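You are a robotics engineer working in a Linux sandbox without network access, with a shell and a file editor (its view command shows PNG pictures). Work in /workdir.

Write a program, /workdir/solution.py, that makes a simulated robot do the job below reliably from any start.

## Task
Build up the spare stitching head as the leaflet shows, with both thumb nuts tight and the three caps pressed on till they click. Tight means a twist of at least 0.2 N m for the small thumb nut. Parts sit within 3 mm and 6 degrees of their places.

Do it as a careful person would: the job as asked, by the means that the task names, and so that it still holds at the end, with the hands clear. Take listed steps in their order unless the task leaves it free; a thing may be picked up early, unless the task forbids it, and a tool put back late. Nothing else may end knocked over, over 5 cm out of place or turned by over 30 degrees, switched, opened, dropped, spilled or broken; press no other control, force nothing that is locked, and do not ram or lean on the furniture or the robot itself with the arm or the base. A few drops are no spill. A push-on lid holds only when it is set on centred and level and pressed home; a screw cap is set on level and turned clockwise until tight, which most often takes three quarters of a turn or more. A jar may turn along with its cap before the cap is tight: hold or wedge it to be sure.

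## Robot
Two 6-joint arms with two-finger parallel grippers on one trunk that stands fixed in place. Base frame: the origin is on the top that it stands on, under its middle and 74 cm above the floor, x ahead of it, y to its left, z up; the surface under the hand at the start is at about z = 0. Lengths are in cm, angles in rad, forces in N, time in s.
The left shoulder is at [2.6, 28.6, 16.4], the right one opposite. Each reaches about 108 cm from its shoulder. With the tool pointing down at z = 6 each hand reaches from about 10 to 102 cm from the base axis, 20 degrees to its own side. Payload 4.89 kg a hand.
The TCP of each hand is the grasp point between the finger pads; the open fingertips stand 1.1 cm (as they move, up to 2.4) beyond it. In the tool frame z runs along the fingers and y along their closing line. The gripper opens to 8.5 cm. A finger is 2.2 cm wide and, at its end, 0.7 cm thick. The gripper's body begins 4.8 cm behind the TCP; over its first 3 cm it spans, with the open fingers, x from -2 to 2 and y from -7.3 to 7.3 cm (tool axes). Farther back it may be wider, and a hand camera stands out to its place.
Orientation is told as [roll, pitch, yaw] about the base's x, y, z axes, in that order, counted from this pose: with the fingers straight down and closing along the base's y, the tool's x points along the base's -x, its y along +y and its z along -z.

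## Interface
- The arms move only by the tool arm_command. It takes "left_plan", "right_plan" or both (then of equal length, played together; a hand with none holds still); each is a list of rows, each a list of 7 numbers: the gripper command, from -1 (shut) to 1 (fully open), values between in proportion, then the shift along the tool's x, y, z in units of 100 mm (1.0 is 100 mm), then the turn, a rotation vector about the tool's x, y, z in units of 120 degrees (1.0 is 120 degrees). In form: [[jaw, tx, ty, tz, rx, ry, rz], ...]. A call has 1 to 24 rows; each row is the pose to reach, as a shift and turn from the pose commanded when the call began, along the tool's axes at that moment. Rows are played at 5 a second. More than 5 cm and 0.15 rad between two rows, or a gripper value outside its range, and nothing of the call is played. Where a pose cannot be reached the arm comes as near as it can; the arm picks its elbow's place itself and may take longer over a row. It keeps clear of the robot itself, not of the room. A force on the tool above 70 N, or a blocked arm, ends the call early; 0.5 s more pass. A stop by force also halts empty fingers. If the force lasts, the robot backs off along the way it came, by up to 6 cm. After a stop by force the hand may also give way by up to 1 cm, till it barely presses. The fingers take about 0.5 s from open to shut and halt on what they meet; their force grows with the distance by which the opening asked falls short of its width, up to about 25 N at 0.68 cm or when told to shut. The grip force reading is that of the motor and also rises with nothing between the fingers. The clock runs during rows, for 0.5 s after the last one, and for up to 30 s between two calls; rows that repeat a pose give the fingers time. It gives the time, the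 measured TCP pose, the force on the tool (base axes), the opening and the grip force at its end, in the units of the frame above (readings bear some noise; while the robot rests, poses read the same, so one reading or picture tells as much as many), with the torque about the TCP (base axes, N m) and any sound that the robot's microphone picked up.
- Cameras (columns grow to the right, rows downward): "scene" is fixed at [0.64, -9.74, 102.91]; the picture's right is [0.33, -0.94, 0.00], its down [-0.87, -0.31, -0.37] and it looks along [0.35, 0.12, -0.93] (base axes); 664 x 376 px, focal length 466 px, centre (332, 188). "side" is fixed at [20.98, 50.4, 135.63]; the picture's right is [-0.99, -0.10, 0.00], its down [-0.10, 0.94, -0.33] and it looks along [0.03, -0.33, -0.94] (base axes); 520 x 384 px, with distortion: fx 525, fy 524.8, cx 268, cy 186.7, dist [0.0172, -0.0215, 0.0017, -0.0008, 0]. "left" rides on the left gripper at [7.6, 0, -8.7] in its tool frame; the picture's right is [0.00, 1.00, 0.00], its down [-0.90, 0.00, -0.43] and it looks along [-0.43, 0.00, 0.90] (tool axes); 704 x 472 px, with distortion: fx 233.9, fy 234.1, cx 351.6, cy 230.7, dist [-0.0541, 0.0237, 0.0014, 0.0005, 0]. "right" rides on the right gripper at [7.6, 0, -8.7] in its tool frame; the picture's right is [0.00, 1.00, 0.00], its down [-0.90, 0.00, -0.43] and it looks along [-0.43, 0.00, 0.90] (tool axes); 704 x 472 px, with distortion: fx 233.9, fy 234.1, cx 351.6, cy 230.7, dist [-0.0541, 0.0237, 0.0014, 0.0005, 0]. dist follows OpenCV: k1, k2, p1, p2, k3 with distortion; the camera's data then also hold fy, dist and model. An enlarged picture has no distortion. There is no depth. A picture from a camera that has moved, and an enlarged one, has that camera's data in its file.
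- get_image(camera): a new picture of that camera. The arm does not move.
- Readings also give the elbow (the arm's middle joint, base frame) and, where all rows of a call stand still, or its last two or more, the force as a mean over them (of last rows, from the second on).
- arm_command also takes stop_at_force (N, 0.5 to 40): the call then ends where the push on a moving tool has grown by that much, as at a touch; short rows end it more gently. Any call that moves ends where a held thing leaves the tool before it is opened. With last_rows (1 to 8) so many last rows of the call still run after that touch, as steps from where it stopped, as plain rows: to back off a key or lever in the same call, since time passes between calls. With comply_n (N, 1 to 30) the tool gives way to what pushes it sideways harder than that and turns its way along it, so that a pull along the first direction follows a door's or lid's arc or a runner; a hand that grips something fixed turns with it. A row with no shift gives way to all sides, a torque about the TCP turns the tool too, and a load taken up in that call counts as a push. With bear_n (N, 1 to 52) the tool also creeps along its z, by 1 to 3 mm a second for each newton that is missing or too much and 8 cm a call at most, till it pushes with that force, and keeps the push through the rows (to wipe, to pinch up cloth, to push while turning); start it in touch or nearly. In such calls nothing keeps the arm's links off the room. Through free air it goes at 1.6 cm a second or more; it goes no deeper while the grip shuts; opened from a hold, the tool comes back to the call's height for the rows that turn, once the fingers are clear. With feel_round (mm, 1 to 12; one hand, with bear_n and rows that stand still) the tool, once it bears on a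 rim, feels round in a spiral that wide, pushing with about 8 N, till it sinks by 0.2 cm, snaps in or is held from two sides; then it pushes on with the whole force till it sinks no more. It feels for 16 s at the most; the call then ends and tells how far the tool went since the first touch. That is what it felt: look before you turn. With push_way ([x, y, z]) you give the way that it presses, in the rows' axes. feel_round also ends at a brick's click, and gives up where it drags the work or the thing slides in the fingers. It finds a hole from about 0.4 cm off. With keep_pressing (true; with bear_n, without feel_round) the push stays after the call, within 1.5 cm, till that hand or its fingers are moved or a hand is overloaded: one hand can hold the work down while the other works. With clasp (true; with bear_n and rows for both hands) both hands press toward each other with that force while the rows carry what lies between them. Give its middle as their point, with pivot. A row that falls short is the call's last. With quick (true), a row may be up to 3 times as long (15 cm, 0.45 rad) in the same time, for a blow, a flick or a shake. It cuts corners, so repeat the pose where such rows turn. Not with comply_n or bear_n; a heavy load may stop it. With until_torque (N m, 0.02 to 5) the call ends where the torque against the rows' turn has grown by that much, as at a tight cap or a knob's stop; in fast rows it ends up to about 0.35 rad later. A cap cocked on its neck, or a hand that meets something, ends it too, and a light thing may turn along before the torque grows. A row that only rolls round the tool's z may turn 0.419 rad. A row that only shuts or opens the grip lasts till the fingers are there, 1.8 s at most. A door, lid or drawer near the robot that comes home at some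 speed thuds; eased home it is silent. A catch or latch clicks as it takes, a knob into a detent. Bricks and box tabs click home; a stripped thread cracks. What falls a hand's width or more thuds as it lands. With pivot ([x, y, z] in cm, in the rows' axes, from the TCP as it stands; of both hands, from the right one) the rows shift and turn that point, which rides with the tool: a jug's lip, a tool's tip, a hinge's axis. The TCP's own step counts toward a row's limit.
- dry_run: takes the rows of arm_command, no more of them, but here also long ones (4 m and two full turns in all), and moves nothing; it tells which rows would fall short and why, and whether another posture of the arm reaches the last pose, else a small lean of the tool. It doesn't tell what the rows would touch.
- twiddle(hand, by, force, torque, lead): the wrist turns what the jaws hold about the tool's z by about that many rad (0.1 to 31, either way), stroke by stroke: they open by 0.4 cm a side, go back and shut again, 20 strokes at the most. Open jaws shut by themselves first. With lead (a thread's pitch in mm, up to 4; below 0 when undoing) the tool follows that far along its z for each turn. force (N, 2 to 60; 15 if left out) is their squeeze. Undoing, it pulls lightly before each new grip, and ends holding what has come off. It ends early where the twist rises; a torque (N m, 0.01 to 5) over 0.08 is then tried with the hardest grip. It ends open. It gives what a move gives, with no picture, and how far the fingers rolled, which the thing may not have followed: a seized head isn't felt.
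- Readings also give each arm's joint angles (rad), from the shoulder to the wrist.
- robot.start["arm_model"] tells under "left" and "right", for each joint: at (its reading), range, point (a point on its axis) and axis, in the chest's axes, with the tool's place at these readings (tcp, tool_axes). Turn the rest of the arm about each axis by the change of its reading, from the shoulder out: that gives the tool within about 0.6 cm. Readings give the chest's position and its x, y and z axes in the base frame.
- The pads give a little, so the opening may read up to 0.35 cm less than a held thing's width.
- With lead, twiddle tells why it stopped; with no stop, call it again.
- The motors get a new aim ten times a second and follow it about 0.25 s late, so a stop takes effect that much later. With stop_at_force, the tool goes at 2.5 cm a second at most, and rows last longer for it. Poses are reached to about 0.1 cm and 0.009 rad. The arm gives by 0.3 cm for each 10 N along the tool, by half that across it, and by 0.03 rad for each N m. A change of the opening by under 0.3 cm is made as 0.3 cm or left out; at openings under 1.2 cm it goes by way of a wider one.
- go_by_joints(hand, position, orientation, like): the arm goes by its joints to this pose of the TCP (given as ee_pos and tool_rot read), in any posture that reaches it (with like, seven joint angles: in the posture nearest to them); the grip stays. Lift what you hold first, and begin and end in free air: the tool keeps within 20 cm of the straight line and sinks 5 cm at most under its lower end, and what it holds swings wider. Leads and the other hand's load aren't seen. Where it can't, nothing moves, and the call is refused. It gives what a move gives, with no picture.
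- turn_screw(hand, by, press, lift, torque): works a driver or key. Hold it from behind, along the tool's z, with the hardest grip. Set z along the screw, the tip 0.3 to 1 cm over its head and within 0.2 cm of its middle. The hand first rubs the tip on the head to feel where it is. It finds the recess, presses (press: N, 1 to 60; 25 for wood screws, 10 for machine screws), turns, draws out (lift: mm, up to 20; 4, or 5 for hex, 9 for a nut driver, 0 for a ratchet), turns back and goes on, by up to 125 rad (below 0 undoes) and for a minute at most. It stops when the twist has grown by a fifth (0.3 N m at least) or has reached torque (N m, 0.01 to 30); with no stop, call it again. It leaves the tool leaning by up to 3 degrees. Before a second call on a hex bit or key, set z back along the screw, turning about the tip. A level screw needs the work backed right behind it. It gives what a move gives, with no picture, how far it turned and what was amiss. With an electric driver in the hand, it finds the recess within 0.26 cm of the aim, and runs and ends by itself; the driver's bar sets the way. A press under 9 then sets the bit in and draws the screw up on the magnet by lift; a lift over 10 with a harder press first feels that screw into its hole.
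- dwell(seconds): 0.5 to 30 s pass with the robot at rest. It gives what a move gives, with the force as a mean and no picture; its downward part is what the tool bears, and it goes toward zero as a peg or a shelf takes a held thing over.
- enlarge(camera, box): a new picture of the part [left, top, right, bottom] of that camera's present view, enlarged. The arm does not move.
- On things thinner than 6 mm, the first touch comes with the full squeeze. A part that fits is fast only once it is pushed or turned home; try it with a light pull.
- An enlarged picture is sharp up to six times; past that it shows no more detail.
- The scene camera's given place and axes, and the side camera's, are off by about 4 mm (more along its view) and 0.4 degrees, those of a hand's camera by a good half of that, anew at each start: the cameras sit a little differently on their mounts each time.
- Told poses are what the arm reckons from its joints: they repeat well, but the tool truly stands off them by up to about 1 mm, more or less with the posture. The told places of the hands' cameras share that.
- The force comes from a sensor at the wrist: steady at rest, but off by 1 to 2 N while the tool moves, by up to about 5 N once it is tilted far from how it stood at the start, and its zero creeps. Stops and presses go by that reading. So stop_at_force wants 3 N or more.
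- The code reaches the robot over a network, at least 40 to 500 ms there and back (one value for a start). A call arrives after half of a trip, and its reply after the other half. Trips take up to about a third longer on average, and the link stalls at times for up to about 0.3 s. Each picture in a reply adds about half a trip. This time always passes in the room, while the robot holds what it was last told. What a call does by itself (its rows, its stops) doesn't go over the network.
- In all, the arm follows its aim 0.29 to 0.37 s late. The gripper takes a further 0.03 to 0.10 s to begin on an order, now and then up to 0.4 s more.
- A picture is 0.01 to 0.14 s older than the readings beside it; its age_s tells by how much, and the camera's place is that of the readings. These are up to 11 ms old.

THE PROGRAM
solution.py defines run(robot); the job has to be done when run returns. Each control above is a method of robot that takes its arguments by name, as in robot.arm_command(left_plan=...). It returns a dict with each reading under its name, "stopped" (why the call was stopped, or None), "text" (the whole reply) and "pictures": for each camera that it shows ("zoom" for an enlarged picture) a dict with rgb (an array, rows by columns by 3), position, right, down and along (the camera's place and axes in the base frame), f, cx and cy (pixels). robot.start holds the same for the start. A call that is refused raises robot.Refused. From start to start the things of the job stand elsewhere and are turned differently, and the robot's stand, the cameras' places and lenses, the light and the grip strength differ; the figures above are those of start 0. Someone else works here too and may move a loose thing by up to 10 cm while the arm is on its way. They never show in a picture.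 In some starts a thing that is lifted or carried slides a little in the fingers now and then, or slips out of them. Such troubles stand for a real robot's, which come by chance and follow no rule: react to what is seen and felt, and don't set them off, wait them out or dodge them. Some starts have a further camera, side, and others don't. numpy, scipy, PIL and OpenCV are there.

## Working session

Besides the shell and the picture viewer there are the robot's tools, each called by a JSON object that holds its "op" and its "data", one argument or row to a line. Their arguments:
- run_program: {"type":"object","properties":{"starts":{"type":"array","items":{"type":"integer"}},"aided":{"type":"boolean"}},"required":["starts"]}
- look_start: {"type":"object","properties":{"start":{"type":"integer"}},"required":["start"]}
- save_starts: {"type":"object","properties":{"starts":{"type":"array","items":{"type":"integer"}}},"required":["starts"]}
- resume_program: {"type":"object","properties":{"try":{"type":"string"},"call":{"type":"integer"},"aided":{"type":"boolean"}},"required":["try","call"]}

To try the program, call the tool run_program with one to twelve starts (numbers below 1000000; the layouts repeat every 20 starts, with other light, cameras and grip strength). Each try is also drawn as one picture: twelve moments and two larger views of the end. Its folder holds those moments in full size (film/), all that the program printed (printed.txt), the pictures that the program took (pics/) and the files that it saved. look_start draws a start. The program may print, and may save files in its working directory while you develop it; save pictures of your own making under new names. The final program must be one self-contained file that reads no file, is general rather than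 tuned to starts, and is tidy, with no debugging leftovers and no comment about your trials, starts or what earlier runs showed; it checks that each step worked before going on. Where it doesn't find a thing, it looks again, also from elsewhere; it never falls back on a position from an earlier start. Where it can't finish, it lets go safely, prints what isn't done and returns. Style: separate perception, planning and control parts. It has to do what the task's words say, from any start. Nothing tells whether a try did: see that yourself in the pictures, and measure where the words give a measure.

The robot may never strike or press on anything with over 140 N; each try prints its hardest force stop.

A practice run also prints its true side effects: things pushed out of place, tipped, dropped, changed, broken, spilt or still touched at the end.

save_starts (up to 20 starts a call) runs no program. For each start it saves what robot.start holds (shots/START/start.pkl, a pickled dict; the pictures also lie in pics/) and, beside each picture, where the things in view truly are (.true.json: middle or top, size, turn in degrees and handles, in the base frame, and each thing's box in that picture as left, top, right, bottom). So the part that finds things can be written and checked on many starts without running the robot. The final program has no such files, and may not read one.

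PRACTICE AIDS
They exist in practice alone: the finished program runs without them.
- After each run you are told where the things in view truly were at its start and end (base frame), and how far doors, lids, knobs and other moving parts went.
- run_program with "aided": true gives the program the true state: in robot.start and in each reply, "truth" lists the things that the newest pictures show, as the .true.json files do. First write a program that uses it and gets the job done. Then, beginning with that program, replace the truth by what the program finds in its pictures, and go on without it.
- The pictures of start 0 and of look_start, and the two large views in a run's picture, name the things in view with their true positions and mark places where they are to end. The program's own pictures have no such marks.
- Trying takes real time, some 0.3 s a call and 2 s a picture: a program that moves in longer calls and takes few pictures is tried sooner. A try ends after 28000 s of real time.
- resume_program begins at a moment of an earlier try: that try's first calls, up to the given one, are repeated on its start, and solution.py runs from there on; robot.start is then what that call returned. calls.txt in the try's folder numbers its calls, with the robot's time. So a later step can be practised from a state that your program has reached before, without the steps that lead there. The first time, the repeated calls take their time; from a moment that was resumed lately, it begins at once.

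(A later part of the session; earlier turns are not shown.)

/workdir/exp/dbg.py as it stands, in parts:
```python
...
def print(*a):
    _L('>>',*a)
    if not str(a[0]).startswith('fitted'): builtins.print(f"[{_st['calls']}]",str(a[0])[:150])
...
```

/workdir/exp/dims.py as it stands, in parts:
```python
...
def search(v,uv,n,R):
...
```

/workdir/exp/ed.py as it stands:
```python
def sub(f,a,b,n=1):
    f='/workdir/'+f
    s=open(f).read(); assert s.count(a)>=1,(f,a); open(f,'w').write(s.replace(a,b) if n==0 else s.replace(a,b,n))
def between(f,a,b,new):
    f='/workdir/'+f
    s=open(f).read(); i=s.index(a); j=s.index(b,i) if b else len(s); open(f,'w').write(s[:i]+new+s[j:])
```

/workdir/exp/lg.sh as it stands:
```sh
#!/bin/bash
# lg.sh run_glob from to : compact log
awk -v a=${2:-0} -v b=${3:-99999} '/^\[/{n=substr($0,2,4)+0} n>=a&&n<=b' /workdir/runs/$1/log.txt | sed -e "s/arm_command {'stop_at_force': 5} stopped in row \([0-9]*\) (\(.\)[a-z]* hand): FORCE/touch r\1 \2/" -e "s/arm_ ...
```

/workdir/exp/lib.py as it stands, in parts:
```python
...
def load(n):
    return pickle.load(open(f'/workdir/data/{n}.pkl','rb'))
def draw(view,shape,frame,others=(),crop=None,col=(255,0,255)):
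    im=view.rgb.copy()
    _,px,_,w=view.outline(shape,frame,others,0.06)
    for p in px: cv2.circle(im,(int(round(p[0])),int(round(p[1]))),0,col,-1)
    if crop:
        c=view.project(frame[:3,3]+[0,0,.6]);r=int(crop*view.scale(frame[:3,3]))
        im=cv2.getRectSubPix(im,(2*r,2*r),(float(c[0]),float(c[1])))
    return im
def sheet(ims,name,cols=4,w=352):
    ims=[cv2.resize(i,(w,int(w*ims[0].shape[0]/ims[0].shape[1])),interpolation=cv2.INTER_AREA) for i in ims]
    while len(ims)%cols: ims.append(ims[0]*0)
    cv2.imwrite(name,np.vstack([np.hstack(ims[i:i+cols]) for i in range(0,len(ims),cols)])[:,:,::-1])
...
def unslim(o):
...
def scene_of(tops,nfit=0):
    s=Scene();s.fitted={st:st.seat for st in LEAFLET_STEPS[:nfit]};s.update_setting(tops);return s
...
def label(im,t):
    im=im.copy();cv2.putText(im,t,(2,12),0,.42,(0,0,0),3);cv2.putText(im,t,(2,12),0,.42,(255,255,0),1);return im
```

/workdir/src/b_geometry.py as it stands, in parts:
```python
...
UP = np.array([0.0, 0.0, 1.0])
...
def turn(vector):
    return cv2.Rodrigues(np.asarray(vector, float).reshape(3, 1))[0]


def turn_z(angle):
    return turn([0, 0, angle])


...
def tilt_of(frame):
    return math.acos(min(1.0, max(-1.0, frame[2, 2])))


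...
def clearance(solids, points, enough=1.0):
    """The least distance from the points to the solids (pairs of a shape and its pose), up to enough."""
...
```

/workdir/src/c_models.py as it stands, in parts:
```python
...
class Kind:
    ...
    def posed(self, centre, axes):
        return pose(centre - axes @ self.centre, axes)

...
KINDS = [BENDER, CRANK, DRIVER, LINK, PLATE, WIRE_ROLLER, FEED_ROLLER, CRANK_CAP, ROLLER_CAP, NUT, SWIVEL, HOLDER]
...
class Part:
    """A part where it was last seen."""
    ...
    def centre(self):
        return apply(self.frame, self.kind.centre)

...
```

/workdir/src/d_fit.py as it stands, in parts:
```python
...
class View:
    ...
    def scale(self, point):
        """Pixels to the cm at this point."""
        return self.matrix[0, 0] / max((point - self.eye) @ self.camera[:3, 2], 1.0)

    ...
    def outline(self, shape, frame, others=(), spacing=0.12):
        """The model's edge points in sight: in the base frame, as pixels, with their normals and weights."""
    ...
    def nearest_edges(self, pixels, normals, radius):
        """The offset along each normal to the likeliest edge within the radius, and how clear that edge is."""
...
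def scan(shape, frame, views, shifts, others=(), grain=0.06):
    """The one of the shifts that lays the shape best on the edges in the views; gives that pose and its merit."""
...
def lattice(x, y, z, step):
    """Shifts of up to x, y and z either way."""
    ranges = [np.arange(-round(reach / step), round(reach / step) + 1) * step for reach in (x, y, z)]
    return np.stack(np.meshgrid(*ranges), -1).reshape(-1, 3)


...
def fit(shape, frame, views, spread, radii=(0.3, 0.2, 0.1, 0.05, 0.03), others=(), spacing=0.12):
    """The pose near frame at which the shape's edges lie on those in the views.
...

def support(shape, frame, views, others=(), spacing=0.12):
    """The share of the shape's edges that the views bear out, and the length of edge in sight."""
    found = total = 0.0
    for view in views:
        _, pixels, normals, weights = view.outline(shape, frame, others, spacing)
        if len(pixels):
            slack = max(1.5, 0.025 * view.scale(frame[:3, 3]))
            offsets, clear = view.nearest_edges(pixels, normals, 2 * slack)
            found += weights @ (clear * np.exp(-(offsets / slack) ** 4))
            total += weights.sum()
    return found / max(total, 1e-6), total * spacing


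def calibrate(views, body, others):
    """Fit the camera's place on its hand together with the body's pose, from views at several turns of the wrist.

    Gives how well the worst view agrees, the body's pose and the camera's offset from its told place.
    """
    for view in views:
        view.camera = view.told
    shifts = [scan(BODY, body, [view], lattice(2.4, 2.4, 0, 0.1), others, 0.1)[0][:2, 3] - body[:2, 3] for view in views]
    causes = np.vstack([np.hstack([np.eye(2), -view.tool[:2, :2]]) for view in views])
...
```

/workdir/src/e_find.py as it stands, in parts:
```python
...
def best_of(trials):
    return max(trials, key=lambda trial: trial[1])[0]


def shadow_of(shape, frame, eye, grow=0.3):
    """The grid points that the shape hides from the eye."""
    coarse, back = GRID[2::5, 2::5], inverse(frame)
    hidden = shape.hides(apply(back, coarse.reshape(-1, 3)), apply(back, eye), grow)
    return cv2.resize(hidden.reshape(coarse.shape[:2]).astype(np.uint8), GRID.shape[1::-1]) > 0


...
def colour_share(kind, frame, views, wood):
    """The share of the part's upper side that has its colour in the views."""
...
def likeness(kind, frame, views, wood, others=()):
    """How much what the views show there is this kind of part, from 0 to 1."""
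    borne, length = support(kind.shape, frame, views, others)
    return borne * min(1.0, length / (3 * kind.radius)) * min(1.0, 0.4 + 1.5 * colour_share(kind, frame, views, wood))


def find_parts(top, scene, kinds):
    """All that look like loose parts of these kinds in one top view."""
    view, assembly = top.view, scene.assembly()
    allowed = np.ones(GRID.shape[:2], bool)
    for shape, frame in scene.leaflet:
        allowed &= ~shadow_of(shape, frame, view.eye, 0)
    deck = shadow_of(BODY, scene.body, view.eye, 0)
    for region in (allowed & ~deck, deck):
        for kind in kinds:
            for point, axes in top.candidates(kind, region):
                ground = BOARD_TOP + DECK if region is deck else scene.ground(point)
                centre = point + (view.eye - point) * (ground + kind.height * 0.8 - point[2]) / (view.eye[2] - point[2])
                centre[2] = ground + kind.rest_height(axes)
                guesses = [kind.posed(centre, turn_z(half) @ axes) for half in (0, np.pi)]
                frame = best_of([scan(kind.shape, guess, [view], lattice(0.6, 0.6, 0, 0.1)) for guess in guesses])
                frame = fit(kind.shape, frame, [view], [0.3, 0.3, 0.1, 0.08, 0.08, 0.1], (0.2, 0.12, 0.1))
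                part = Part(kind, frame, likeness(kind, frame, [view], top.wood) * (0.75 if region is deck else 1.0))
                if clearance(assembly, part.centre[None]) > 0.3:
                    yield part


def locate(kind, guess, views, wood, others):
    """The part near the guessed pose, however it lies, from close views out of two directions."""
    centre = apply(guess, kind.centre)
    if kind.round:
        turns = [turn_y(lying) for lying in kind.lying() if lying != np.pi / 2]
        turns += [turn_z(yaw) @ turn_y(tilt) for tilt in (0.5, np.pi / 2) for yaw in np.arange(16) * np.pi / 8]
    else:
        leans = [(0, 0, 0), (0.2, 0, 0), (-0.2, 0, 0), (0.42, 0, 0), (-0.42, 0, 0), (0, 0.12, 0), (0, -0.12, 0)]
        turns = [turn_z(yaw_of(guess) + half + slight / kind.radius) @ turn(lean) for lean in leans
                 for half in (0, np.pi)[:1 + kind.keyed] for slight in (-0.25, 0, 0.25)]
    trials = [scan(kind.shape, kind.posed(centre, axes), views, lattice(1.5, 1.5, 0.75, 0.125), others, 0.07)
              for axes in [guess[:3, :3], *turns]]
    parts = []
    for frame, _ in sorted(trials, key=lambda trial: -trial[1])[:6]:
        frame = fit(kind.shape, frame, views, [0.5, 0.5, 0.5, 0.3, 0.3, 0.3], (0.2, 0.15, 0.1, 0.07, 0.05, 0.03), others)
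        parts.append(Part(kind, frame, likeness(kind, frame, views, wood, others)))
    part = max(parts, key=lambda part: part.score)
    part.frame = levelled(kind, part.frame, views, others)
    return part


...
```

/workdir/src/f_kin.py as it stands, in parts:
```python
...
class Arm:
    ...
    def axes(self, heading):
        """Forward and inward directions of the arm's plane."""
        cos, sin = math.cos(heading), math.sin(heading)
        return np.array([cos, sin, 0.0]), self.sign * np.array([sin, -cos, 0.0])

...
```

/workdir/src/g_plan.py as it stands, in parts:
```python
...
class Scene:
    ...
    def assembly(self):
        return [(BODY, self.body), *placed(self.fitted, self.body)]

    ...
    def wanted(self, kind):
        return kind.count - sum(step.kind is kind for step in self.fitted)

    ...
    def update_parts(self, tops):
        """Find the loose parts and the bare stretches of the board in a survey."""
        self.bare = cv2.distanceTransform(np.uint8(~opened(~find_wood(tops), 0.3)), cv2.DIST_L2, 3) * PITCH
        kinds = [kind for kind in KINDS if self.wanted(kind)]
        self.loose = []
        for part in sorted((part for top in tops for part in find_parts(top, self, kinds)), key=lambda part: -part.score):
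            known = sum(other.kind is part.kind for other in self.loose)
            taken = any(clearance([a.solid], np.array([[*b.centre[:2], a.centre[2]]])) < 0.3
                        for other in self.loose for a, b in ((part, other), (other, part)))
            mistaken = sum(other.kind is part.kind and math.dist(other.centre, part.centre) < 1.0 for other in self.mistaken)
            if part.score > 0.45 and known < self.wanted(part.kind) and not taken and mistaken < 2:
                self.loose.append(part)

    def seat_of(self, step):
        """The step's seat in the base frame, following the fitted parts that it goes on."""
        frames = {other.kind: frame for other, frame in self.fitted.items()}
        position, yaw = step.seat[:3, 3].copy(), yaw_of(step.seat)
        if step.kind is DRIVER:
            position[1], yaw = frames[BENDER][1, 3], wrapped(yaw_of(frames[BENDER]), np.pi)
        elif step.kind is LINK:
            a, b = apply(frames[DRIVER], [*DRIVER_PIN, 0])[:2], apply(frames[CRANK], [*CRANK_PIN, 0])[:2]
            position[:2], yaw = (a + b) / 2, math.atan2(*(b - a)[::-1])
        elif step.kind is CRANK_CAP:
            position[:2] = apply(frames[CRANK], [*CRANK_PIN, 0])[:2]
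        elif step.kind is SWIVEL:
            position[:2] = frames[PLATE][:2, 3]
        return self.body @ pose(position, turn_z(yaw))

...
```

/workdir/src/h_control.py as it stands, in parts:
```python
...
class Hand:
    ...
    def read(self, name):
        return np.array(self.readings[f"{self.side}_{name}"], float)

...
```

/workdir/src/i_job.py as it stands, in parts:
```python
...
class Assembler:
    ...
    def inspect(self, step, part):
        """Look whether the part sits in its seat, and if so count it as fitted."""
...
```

View /workdir/v/a.png

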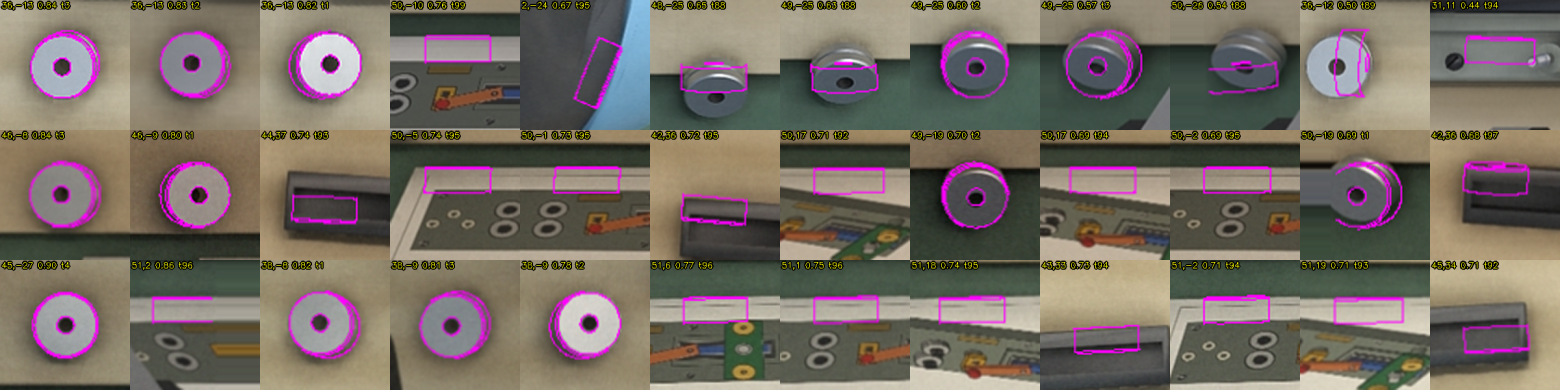

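```bash
cd /workdir; python3 - <<'EOF'
exec(open('/workdir/exp/ed.py').read())
between('src/d_fit.py','def support(','def calibrate(','''def support(shape, frame, views, others=(), spacing=0.12):
    """The share of the shape's edges that the views bear out, that share for the least borne out direction of edge,
    and the length of edge in sight."""
    directions = np.exp(1j * np.arange(8) * np.pi / 8)
    found = least = total = 0.0
    for view in views:
        _, pixels, normals, weights = view.outline(shape, frame, others, spacing)
        if len(pixels):
            slack = max(1.5, 0.025 * view.scale(frame[:3, 3]))
            offsets, clear = view.nearest_edges(pixels, normals, 2 * slack)
            borne = clear * np.exp(-(offsets / slack) ** 4)
            facing = weights * (np.column_stack([directions.real, directions.imag]) @ normals.T) ** 4
            least += weights.sum() * ((facing @ borne + 0.5) / (facing.sum(1) + 1.0)).min()
            found += weights @ borne
            total += weights.sum()
    return found / max(total, 1e-6), least / max(total, 1e-6), total * spacing


''')
sub('src/e_find.py','''    borne, length = support(kind.shape, frame, views, others)
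    return borne * min(1.0, length / (3 * kind.radius)) * min(1.0, 0.4 + 1.5 * colour_share(kind, frame, views, wood))
''','''    borne, least, length = support(kind.shape, frame, views, others)
    coloured = min(1.0, 0.4 + 1.5 * colour_share(kind, frame, views, wood))
    return (borne + least) / 2 * min(1.0, length / (3 * kind.radius)) * coloured
''')
between('src/e_find.py','''                guesses = [kind.posed(centre, turn_z(half) @ axes)''','def locate(','''                part = refined(kind, centre, axes, top)
                part.score *= 0.75 if region is deck else 1.0
                if clearance(fixed, part.centre[None]) > 0.3:
                    yield part


def refined(kind, centre, axes, top):
    """A candidate fitted to the top view: as it is, end for end, or else leaning, as on the board's edge."""
    best = Part(kind, kind.posed(centre, axes))
    level = [turn_z(half) @ axes for half in (0, np.pi)]
    leaning = [turn(0.42 * turn_z(way) @ axes[:, 0]) @ axes for way in np.arange(0, 2 * np.pi, np.pi / (4 if kind.round else 1))]
    for turns, sunk in ((level, 0.0), (leaning, 0.3)):
        guesses = [kind.posed(centre - sunk * UP, turned) for turned in turns]
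        frame = best_of([scan(kind.shape, guess, [top.view], lattice(0.7, 0.7, 0, 0.1)) for guess in guesses])
        frame = fit(kind.shape, frame, [top.view], [0.3, 0.3, 0.1, 0.08, 0.08, 0.1], (0.2, 0.12, 0.1))
        score = likeness(kind, frame, [top.view], top.wood)
        if score > best.score + 0.03:
            best = Part(kind, frame, score)
        if not 0.3 < best.score < 0.75 or kind.radius < 1.2 or abs(axes[2, 2]) < 0.5:
            break
    return best


''')
sub('src/e_find.py','view, assembly = top.view, scene.assembly()','view, fixed = top.view, [*scene.assembly(), *scene.leaflet]')
sub('src/e_find.py','allowed &= ~shadow_of(shape, frame, view.eye, 0)','allowed &= ~shadow_of(shape, frame, view.eye)')
between('src/g_plan.py','        kinds = [kind for kind in KINDS if self.wanted(kind)]','    def seat_of(','''        found = [part for top in tops for part in find_parts(top, self, [kind for kind in KINDS if self.wanted(kind)])]
        for part in found:
            part.score *= 0.8 ** sum(other.kind is part.kind and math.dist(other.centre, part.centre) < 2.0
                                     for other in self.mistaken)
        self.loose = []
        for part in sorted(found, key=lambda part: -part.score):
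            known = sum(other.kind is part.kind for other in self.loose)
            taken = any(clearance([a.solid], np.array([[*b.centre[:2], a.centre[2]]])) < 0.3
                        for other in self.loose for a, b in ((part, other), (other, part)))
            if part.score > 0.4 and known < self.wanted(part.kind) and not taken:
                self.loose.append(part)

''')
EOF
cat > exp/sv.py <<'EOF'
# evaluate surveys offline: sv.py <glob of run dirs> [first]
exec(open('/workdir/exp/lib.py').read())
import re,os
from multiprocessing import Pool
def one(f):
    cv2.setNumThreads(1)
    d=os.path.dirname(f);call=int(os.path.basename(f)[:4])
    nf=sum('>> fitted' in l and int(l[1:5])<=call for l in open(d+'/log.txt') if l[0]=='[')
    tops=unslim(pickle.load(open(f,'rb')))[0];t=time.time();s=scene_of(tops,nf)
    found=[]
    global find_parts
    fp=find_parts
    def spy(*a):
        r=list(fp(*a));found.extend(r);return r
    find_parts=spy;s.update_parts(tops);find_parts=fp
    out=f"{d[-8:]} {call} {time.time()-t:.0f}s "
    for k in KINDS:
        mine=[p for p in s.loose if p.kind is k]
        if not s.wanted(k): continue
        rest=[p for p in found if p.kind is k and all(math.dist(p.centre[:2],q.centre[:2])>max(2,q.kind.radius) for q in s.loose)]
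        nxt=max(rest,key=lambda p:p.score,default=None)
        lo=min(mine,key=lambda p:p.score,default=None)
        if len(mine)<s.wanted(k): out+=f" MISSING {k.name};"
        elif lo.score<0.72 or nxt and nxt.score>lo.score-0.2:
            out+=f" {k.name} {lo.centre[0]:.0f},{lo.centre[1]:.0f} {lo.score:.2f} t{np.degrees(tilt_of(lo.frame)):.0f}"+(f" (next {nxt.centre[0]:.0f},{nxt.centre[1]:.0f} {nxt.score:.2f} t{np.degrees(tilt_of(nxt.frame)):.0f});" if nxt else ";")
    return out
fs=[]
for d in sorted(glob.glob('/workdir/runs/'+sys.argv[1])):
    fs+=sorted(glob.glob(d+'/*_survey.pkl'))[:int(sys.argv[2])]
with Pool(2) as p:
    for r in p.imap(one,fs): print(r,flush=True)
EOF
OMP_NUM_THREADS=1 OPENBLAS_NUM_THREADS=1 python3 exp/sv.py '01[78]_*' 3
```

```text
start200 57 17s  feed roller 49,-23 0.64 t27 (next 27,23 0.50 t89); swivel's holder 42,9 0.70 t3;
start201 57 16s 
start201 199 11s 
start207 57 16s 
start216 57 16s 
start216 278 8s 
start216 648 5s 
start202 57 16s 
start202 542 4s 
start204 57 18s 
start204 346 7s 
start204 377 9s 
start205 57 19s 
start206 57 19s 
start208 57 18s 
start209 57 19s  feed roller 51,-35 0.78 t1 (next 57,-15 0.65 t93);
start210 57 19s 
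start210 341 7s 
start210 369 6s  roller cap 5,25 0.50 t84 (next 59,-8 0.39 t84); swivel's holder 41,14 0.68 t2 (next 23,37 0.20 t0);
start211 57 19s  feed roller 49,-25 0.67 t30 (next 31,12 0.38 t89); roller cap 15,-30 0.66 t1 (next 22,-12 0.36 t2);
start211 403 8s  feed roller 49,-26 0.72 t31 (next 27,18 0.49 t90); roller cap 15,-30 0.71 t1 (next 22,-12 0.45 t84);
start211 468 7s  feed roller 49,-25 0.70 t29 (next 27,69 0.60 t96); roller cap 15,-30 0.69 t1 (next 2,22 0.46 t88);
start213 57 18s 
start214 57 17s 
start220 57 22s  feed roller 49,-23 0.63 t27 (next 22,-6 0.45 t93);
start220 449 8s  feed roller 49,-22 0.57 t88 (next 3,-25 0.43 t95);
start220 495 8s  feed roller 49,-23 0.67 t25 (next 26,21 0.52 t88);
start236 57 23s 
```

```bash
cd /workdir; cat > exp/lc.py <<'EOF'
exec(open('/workdir/exp/lib.py').read())
import re,os
from multiprocessing import Pool
def one(a):
    cv2.setNumThreads(1)
    f,old,what=a
    if what=='locate':
        k,g,views,wood,others=unslim(pickle.load(open(f,'rb')))
        p=locate(k,g,views,wood,others);sc=p.score;fr=p.frame
    else:
        k,fr,views,wood,others=unslim(pickle.load(open(f,'rb')));sc=likeness(k,fr,views,wood,others)
    s=support(k.shape,fr,views,others)
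    ims=[cv2.resize(draw(v,k.shape,fr,others,crop=k.radius+.8),(150,150),interpolation=cv2.INTER_AREA) for v in views]
    ims[0]=label(ims[0],f"{f.split('start')[1][:8]} {old:.2f}>{sc:.2f}");ims[1]=label(ims[1],f"{s[0]:.2f} {s[1]:.2f} c{colour_share(k,fr,views,wood):.2f}")
    return sc,np.hstack(ims)
what,lim=sys.argv[2],float(sys.argv[3]);jobs=[]
for d in sorted(glob.glob('/workdir/runs/'+sys.argv[1])):
    for l in open(d+'/log.txt'):
        m=re.match(r'\[ *(\d+)\] +locate.*score ([\d.]+)',l) if what=='locate' else re.match(r'\[ *(\d+)\] +inspect.* ([\d.]+) \d+$',l)
        if m and 0.1<float(m[2])<lim: jobs.append((f'{d}/{int(m[1]):04d}_{what}.pkl',float(m[2]),what))
with Pool(2) as p: r=sorted(p.map(one,jobs),key=lambda x:x[0])
print(len(r),[round(float(x[0]),2) for x in r])
sheet([x[1] for x in r[:35]],'v/a.png',5,300)
EOF
OMP_NUM_THREADS=1 OPENBLAS_NUM_THREADS=1 python3 exp/lc.py '01[78]_*' locate 0.68
```

```text
29 [0.2, 0.21, 0.22, 0.22, 0.23, 0.25, 0.25, 0.25, 0.27, 0.3, 0.3, 0.33, 0.35, 0.53, 0.55, 0.56, 0.56, 0.57, 0.57, 0.58, 0.59, 0.59, 0.6, 0.6, 0.6, 0.62, 0.62, 0.63, 0.64]
```

View /workdir/v/a.png

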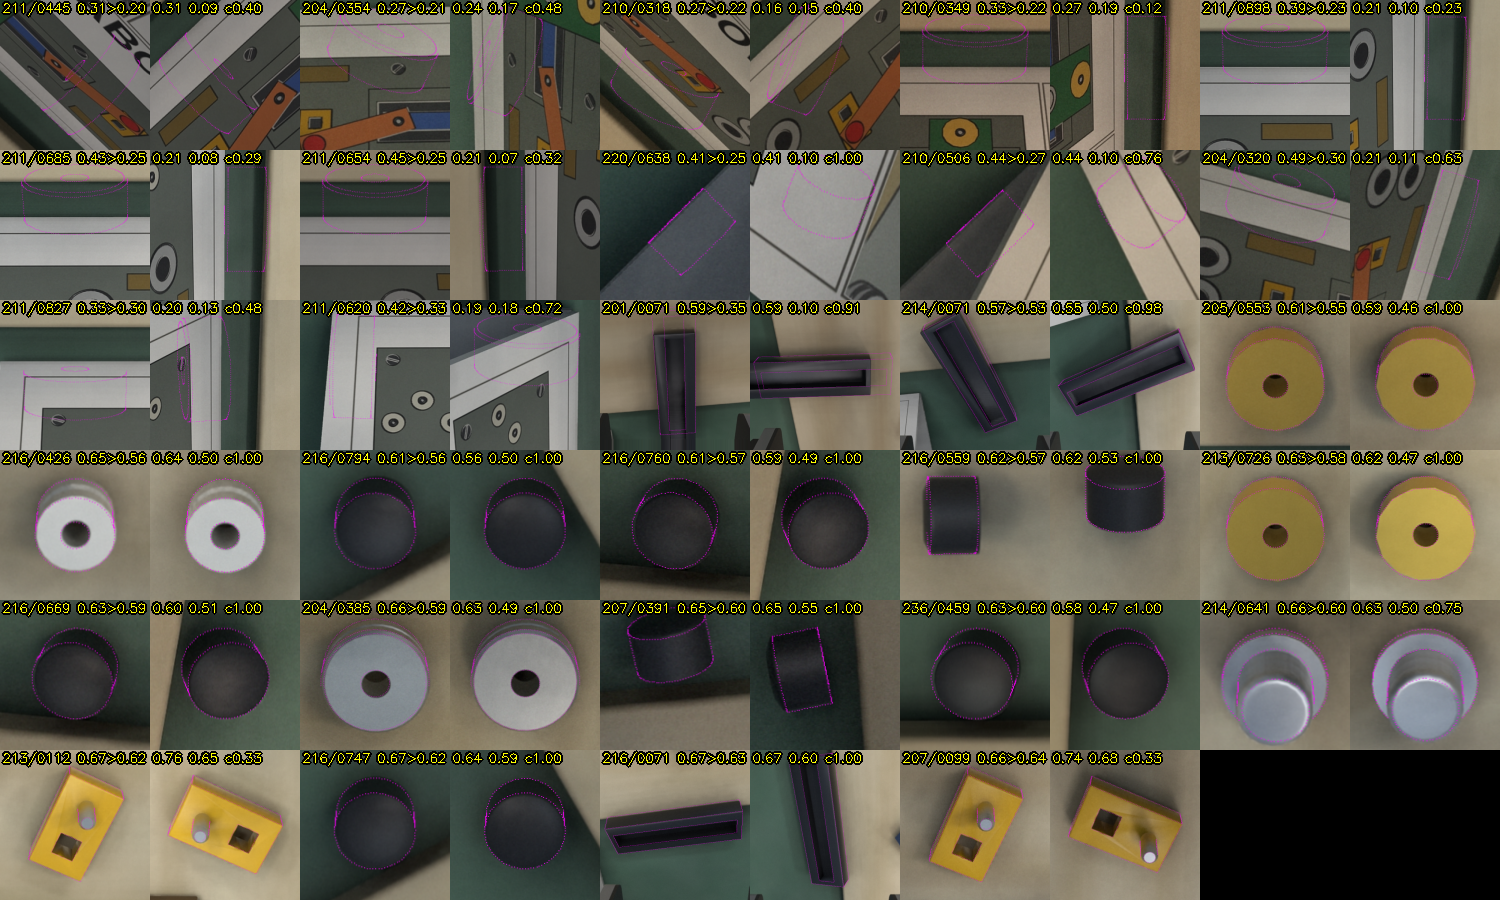

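```bash
cd /workdir; export W=200; exp/lg.sh 017_start201 57 112 | cut -c1-130; OMP_NUM_THREADS=1 OPENBLAS_NUM_THREADS=1 python3 exp/lc.py '01[78]_*' inspect 0.64; grep -h -B2 -A8 "thing left the tool$" runs/018_*/log.txt | grep -v "dry\|setting\|survey\|>>\|^[a-z]" | cut -c1-110 | grep -A2 -B1 "left the tool"
```

```text
[ 57] calibrate 0.78 [32.06 13.08 1.21] [ 0.17 -0.09 0.12] [-0.07 -0.12 -0.12]
[ 57] survey body [32.06 13.08 1.21] -90 leaf [(array([55.1 , 12.81]), array([-9.46, 22.79]))] 
bender bar 47.7,43.2 0.53 t1; crank arm 41.5,10.4 0.87 t1; crank cap 40.0,-4.6 0.96 t0; drive link 26.9,40.0 0.98 t2; driver bar 3
[ 71] locate bender bar [49.3 43.05 1.89] moved [ 1.57 -0.11 -0.02] tilt 3 score 0.59
[ 79] picked left gap 4.6 cost -1.63 lean 3 op 3.25
[ 83] measure_hold [-0.81 -0.01 -0.13] [-0.03 -5.44 0.09] 0.45
[ 84] measure_body [ 0.01 -0.12 -0. ] 0.71
[ 89] measure_hold [-0.64 0. 0.14] [-0.01 3.64 -0.06] 0.64
[ 90] measure_body [-0.02 0.04 0.02] 0.9
[ 94] measure_hold [-0.41 0.07 0.14] [-0.02 1.47 -0.12] 0.78
[ 95] measure_body [-0.02 -0. -0. ] 0.91
[ 99] measure_hold [-0.01 -0.04 -0. ] [0. 0. 0.] 0.78
[ 100] measure_body [ 0.01 0.01 -0. ] 0.92
[ 102] touch r19 l
[ 103] feel [-0.02, 0.15, -0.66] ok
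[ 103] inserted [-0.17 0.01 -0.18]
15 [0.48, 0.48, 0.49, 0.52, 0.53, 0.53, 0.54, 0.55, 0.55, 0.56, 0.56, 0.56, 0.56, 0.56, 0.58]
[ 511]    locate face plate [33.65 40.    2.26] moved [ 0.05 -0.01  0.59] tilt 0 score 0.88
[ 519]    arm_command {} stopped in row 5 (left hand): the held thing left the tool
[ 550]    locate face plate [33.65 39.96  2.31] moved [ 0.28 -0.09  0.7 ] tilt 0 score 0.81
[ 558]   picked right gap 5.8 cost -1.63 lean 0 op 4.4 F 29.8 held [0.01 0.   1.9 ]
--
[ 369]    locate feed roller [ 36.68 -12.65   1.91] moved [0.05 0.08 0.01] tilt 0 score 0.69
[ 377]    arm_command {} stopped in row 7 (right hand): the held thing left the tool
[ 411]    locate feed roller [ 36.44 -12.76   1.96] moved [ 0.07 -0.07  0.06] tilt 0 score 0.9
[ 419]   picked left gap 4.8 cost -1.65 lean 0 op 3.35 F 33.5 held [ 0.04 -0.    1.88]
--
[ 415]    locate feed roller [ 48.92 -22.61   1.56] moved [0.   0.14 0.86] tilt 36 score 0.83
[ 423]    arm_command {} stopped in row 5 (left hand): the held thing left the tool
--
[ 518]   put down [ 39.19 -10.27] [0. 0. 1.]
[ 526]    locate feed roller [40.26 -9.68  1.96] moved [0.09 0.04 0.05] tilt 0 score 0.83
[ 534]    arm_command {} stopped in row 5 (right hand): the held thing left the tool
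[ 565]    locate feed roller [40.35 -9.77  1.87] moved [-0.06  0.02 -0.03] tilt 0 score 0.86
[ 573]   picked left gap 4.8 cost -1.65 lean 0 op 3.35 F 34.6 held [ 0.04 -0.    1.86]
--
[ 833]    locate thumb nut [ 41.99 -29.33   1.9 ] moved [-0.01  0.09  0.  ] tilt 0 score 0.82
[ 841]    arm_command {} stopped in row 7 (right hand): the held thing left the tool
[ 876]    locate thumb nut [ 42.04 -29.21   1.92] moved [0.1  0.05 0.02] tilt 0 score 0.87
[ 884]   picked left gap 4.0 cost -1.65 lean 0 op 2.6 F 34.8 held [ 0.03 -0.    2.19]
```

View /workdir/v/a.png

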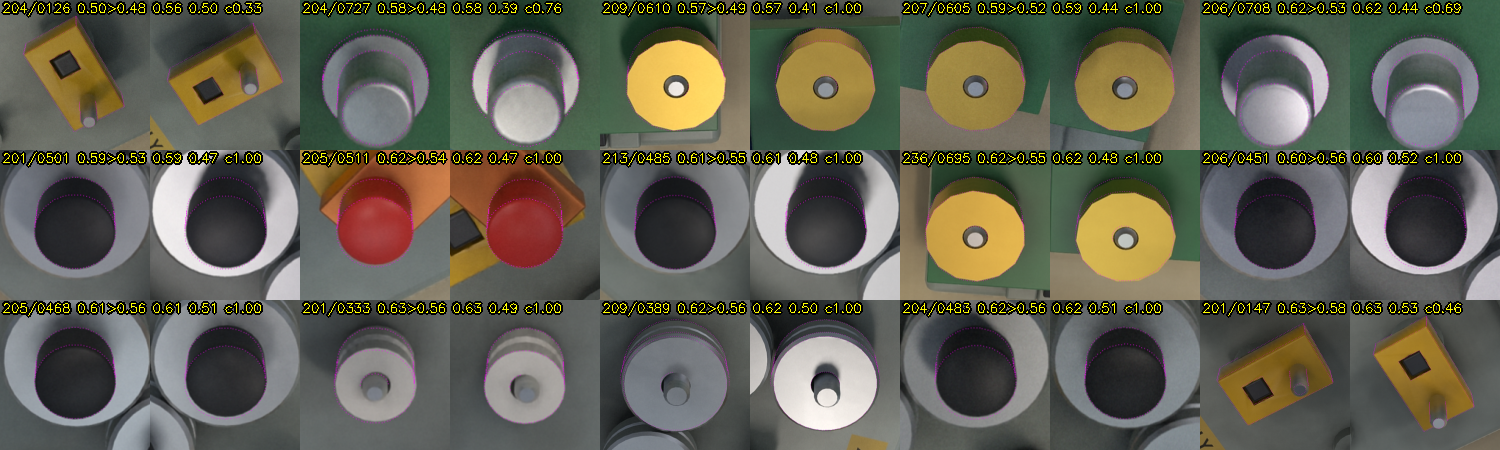

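```bash
cd /workdir; python3 - <<'EOF'
import glob,re,collections
D=collections.defaultdict(list)
for f in sorted(glob.glob('runs/01[678]_*/log.txt')):
    feel=[];kind=None
    for l in open(f):
        m=re.search(r'locate ([a-z ]+) \[',l)
        if m: kind=m[1];feel=[]
        if 'feel_round' in l:
            m=re.search(r'touch: \[(.*?)\]',l);feel.append((m[1].split(',')[2].strip() if m else '?')+('' if 'it sank and bears' in l else '!'))
        m=re.search(r'inserted \[(.*)\]',l)
        if m: last=(m[1].split()[2],feel)
        if 'does not sit right' in l: last=(last[0]+'BAD',last[1])
        if '  inspect' in l: D[kind].append(last)
for k,v in D.items():
    print(k,len(v),'| plain:',' '.join(sorted((a for a,b in v if not b),key=lambda a:float(a.replace('BAD','')))[::max(1,len(v)//12)]),'| felt:',' '.join(a+'('+','.join(b)+')' for a,b in v if b))
EOF
grep -h "feel_round" runs/01[678]_*/log.txt | grep -v "it sank and bears" | cut -c60-260; grep -h twiddle runs/018*/log.txt | grep -v "rolled: 16.0" | sed -e 's/.*torque.: //' -e 's/the twist at the wrist rose to the torque asked for/OK/' -e "s/, 'lead': 1.0} fingers rolled://" -e 's/| strokes: //' -e 's/| stopped: //' | tr '\n' ';' | cut -c1-2500;  grep -h pressed runs/01[678]*/log.txt | awk '{print $(NF)}' | sort | uniq -c
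```

```text
bender bar 22 | plain: -0.15 -0.11 -0.1 -0.05 -0.03 0.21BAD | felt: -0.12BAD(-0.46) -0.18BAD(-0.52) -0.17(-0.61) -0.18(-0.66) -0.15(-0.61) -0.21(-0.63) -0.13(-0.61) -0.11(-0.52) -0.22(-0.4) 0.12BAD(-0.32) -0.12(-0.58!) -0.25BAD(-0.4) -0.16(-0.65) -0.14(-0.6) 0.05(-0.35) -0.09(-0.59)
crank arm 17 | plain: -0.1 -0.09 -0.09 -0.09 -0.07 -0.07 -0.07 -0.06 -0.05 -0.04 -0.04 -0.04 -0.03 -0.03 | felt: -0.09(-0.01) -0.1(-1.05) 0.03(0.01)
driver bar 18 | plain: -0.1 -0.05 -0.02 0.01 0.01 0.06 | felt: -0.1BAD(-1.0) -0.06(-0.97) 0.06(-0.92) 0.02(-0.99) 0.05(-1.0) 0.03(-0.98) -0.04(-0.97) 0.12(-0.17) -0.01(-1.0) -0.04(-0.99) -0.05(-0.96) -0.02(-0.99)
drive link 17 | plain: -0.07 -0.06 -0.04 -0.04 -0.04 -0.03 -0.03 -0.02 -0.02 -0.02 -0.01 -0.01 -0.01 0.01 0.02 0.03 0.03 | felt: 
wire roller 49 | plain: -0.06 -0.02 -0.02 -0.01 -0.01 -0. 0.01 0.01 0.02 0.03 0.04 0.05 | felt: -0.02(-1.51) -0.01(0.0)
feed roller 31 | plain: -0.03 -0.03 -0.02 -0.02 -0.01 -0.01 -0.01 -0. -0. -0. 0.01 0.02 0.03 0.04 0.05 0.08 | felt: 
roller cap 29 | plain: 0.14 0.15 0.17 0.18 0.18 0.18 0.19 0.2 0.22 0.24 0.27 0.28 0.31 | felt: 0.31(0.06) 0.08(-0.16) 0.23(0.02) 0.3(0.0)
crank cap 14 | plain: 0.13 0.16 0.18 0.2 0.22 0.23 0.25 0.26 0.29 | felt: 0.01(-0.19!) 0.21(-0.12) 0.18(-0.71) 0.22(-0.68) 0.25(-0.65)
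face plate 14 | plain: -0.04 -0.04 -0.04 -0.03 -0.02 -0.02 -0.02 -0.01 -0.01 -0. -0. -0. 0.03 | felt: -0.06(-0.02)
thumb nut 28 | plain: 0.55 0.57 0.59 0.59 0.6 0.6 0.61 0.61 0.62 0.63 0.65 0.65 0.67 0.7 | felt: 
wire swivel 14 | plain: -0.04 -0.03 -0.03 -0.01 0.05 0.05 0.06 0.1 0.11 | felt: 0.14(-0.01) 0.11(-0.01) 0.16(0.01,-0.01) 0.21(0.01) 0.07(-0.66)
 left tool went since the first touch: [-0.07, 0.03, -0.19]
 left tool went since the first touch: [-0.05, -0.02, -0.58] | stops so far: 1, the hardest at 76 N | stopped in row 3 (left hand): the force on the tool passed its limit at 76 N (the readings are from
0.3 5.62 5 OK;0.3 9.791 8 OK;0.3 5.637 5 OK;0.3 5.637 5 OK;0.3 5.48 5 OK;0.3 5.655 5 OK;0.3, 'lead': 1.0} stops so far: 1, the hardest at 76 N | fingers rolled: 6.004 5 OK;0.3, 'lead': 1.0} stops so far: 1, the hardest at 76 N | fingers rolled: 5.568 5 OK;0.3 5.655 5 OK;0.3 5.655 5 OK;0.3 5.899 5 OK;0.3 6.074 5 OK;0.3 5.568 5 OK;0.3 5.568 5 OK;0.3 5.847 5 OK;0.3 5.847 5 OK;0.3 5.864 5 OK;0.3 5.498 5 OK;0.3 5.603 5 OK;0.3 6.877 7 OK;0.3 6.056 5 OK;0.3 6.091 5 OK;
      1 False
     41 True
```

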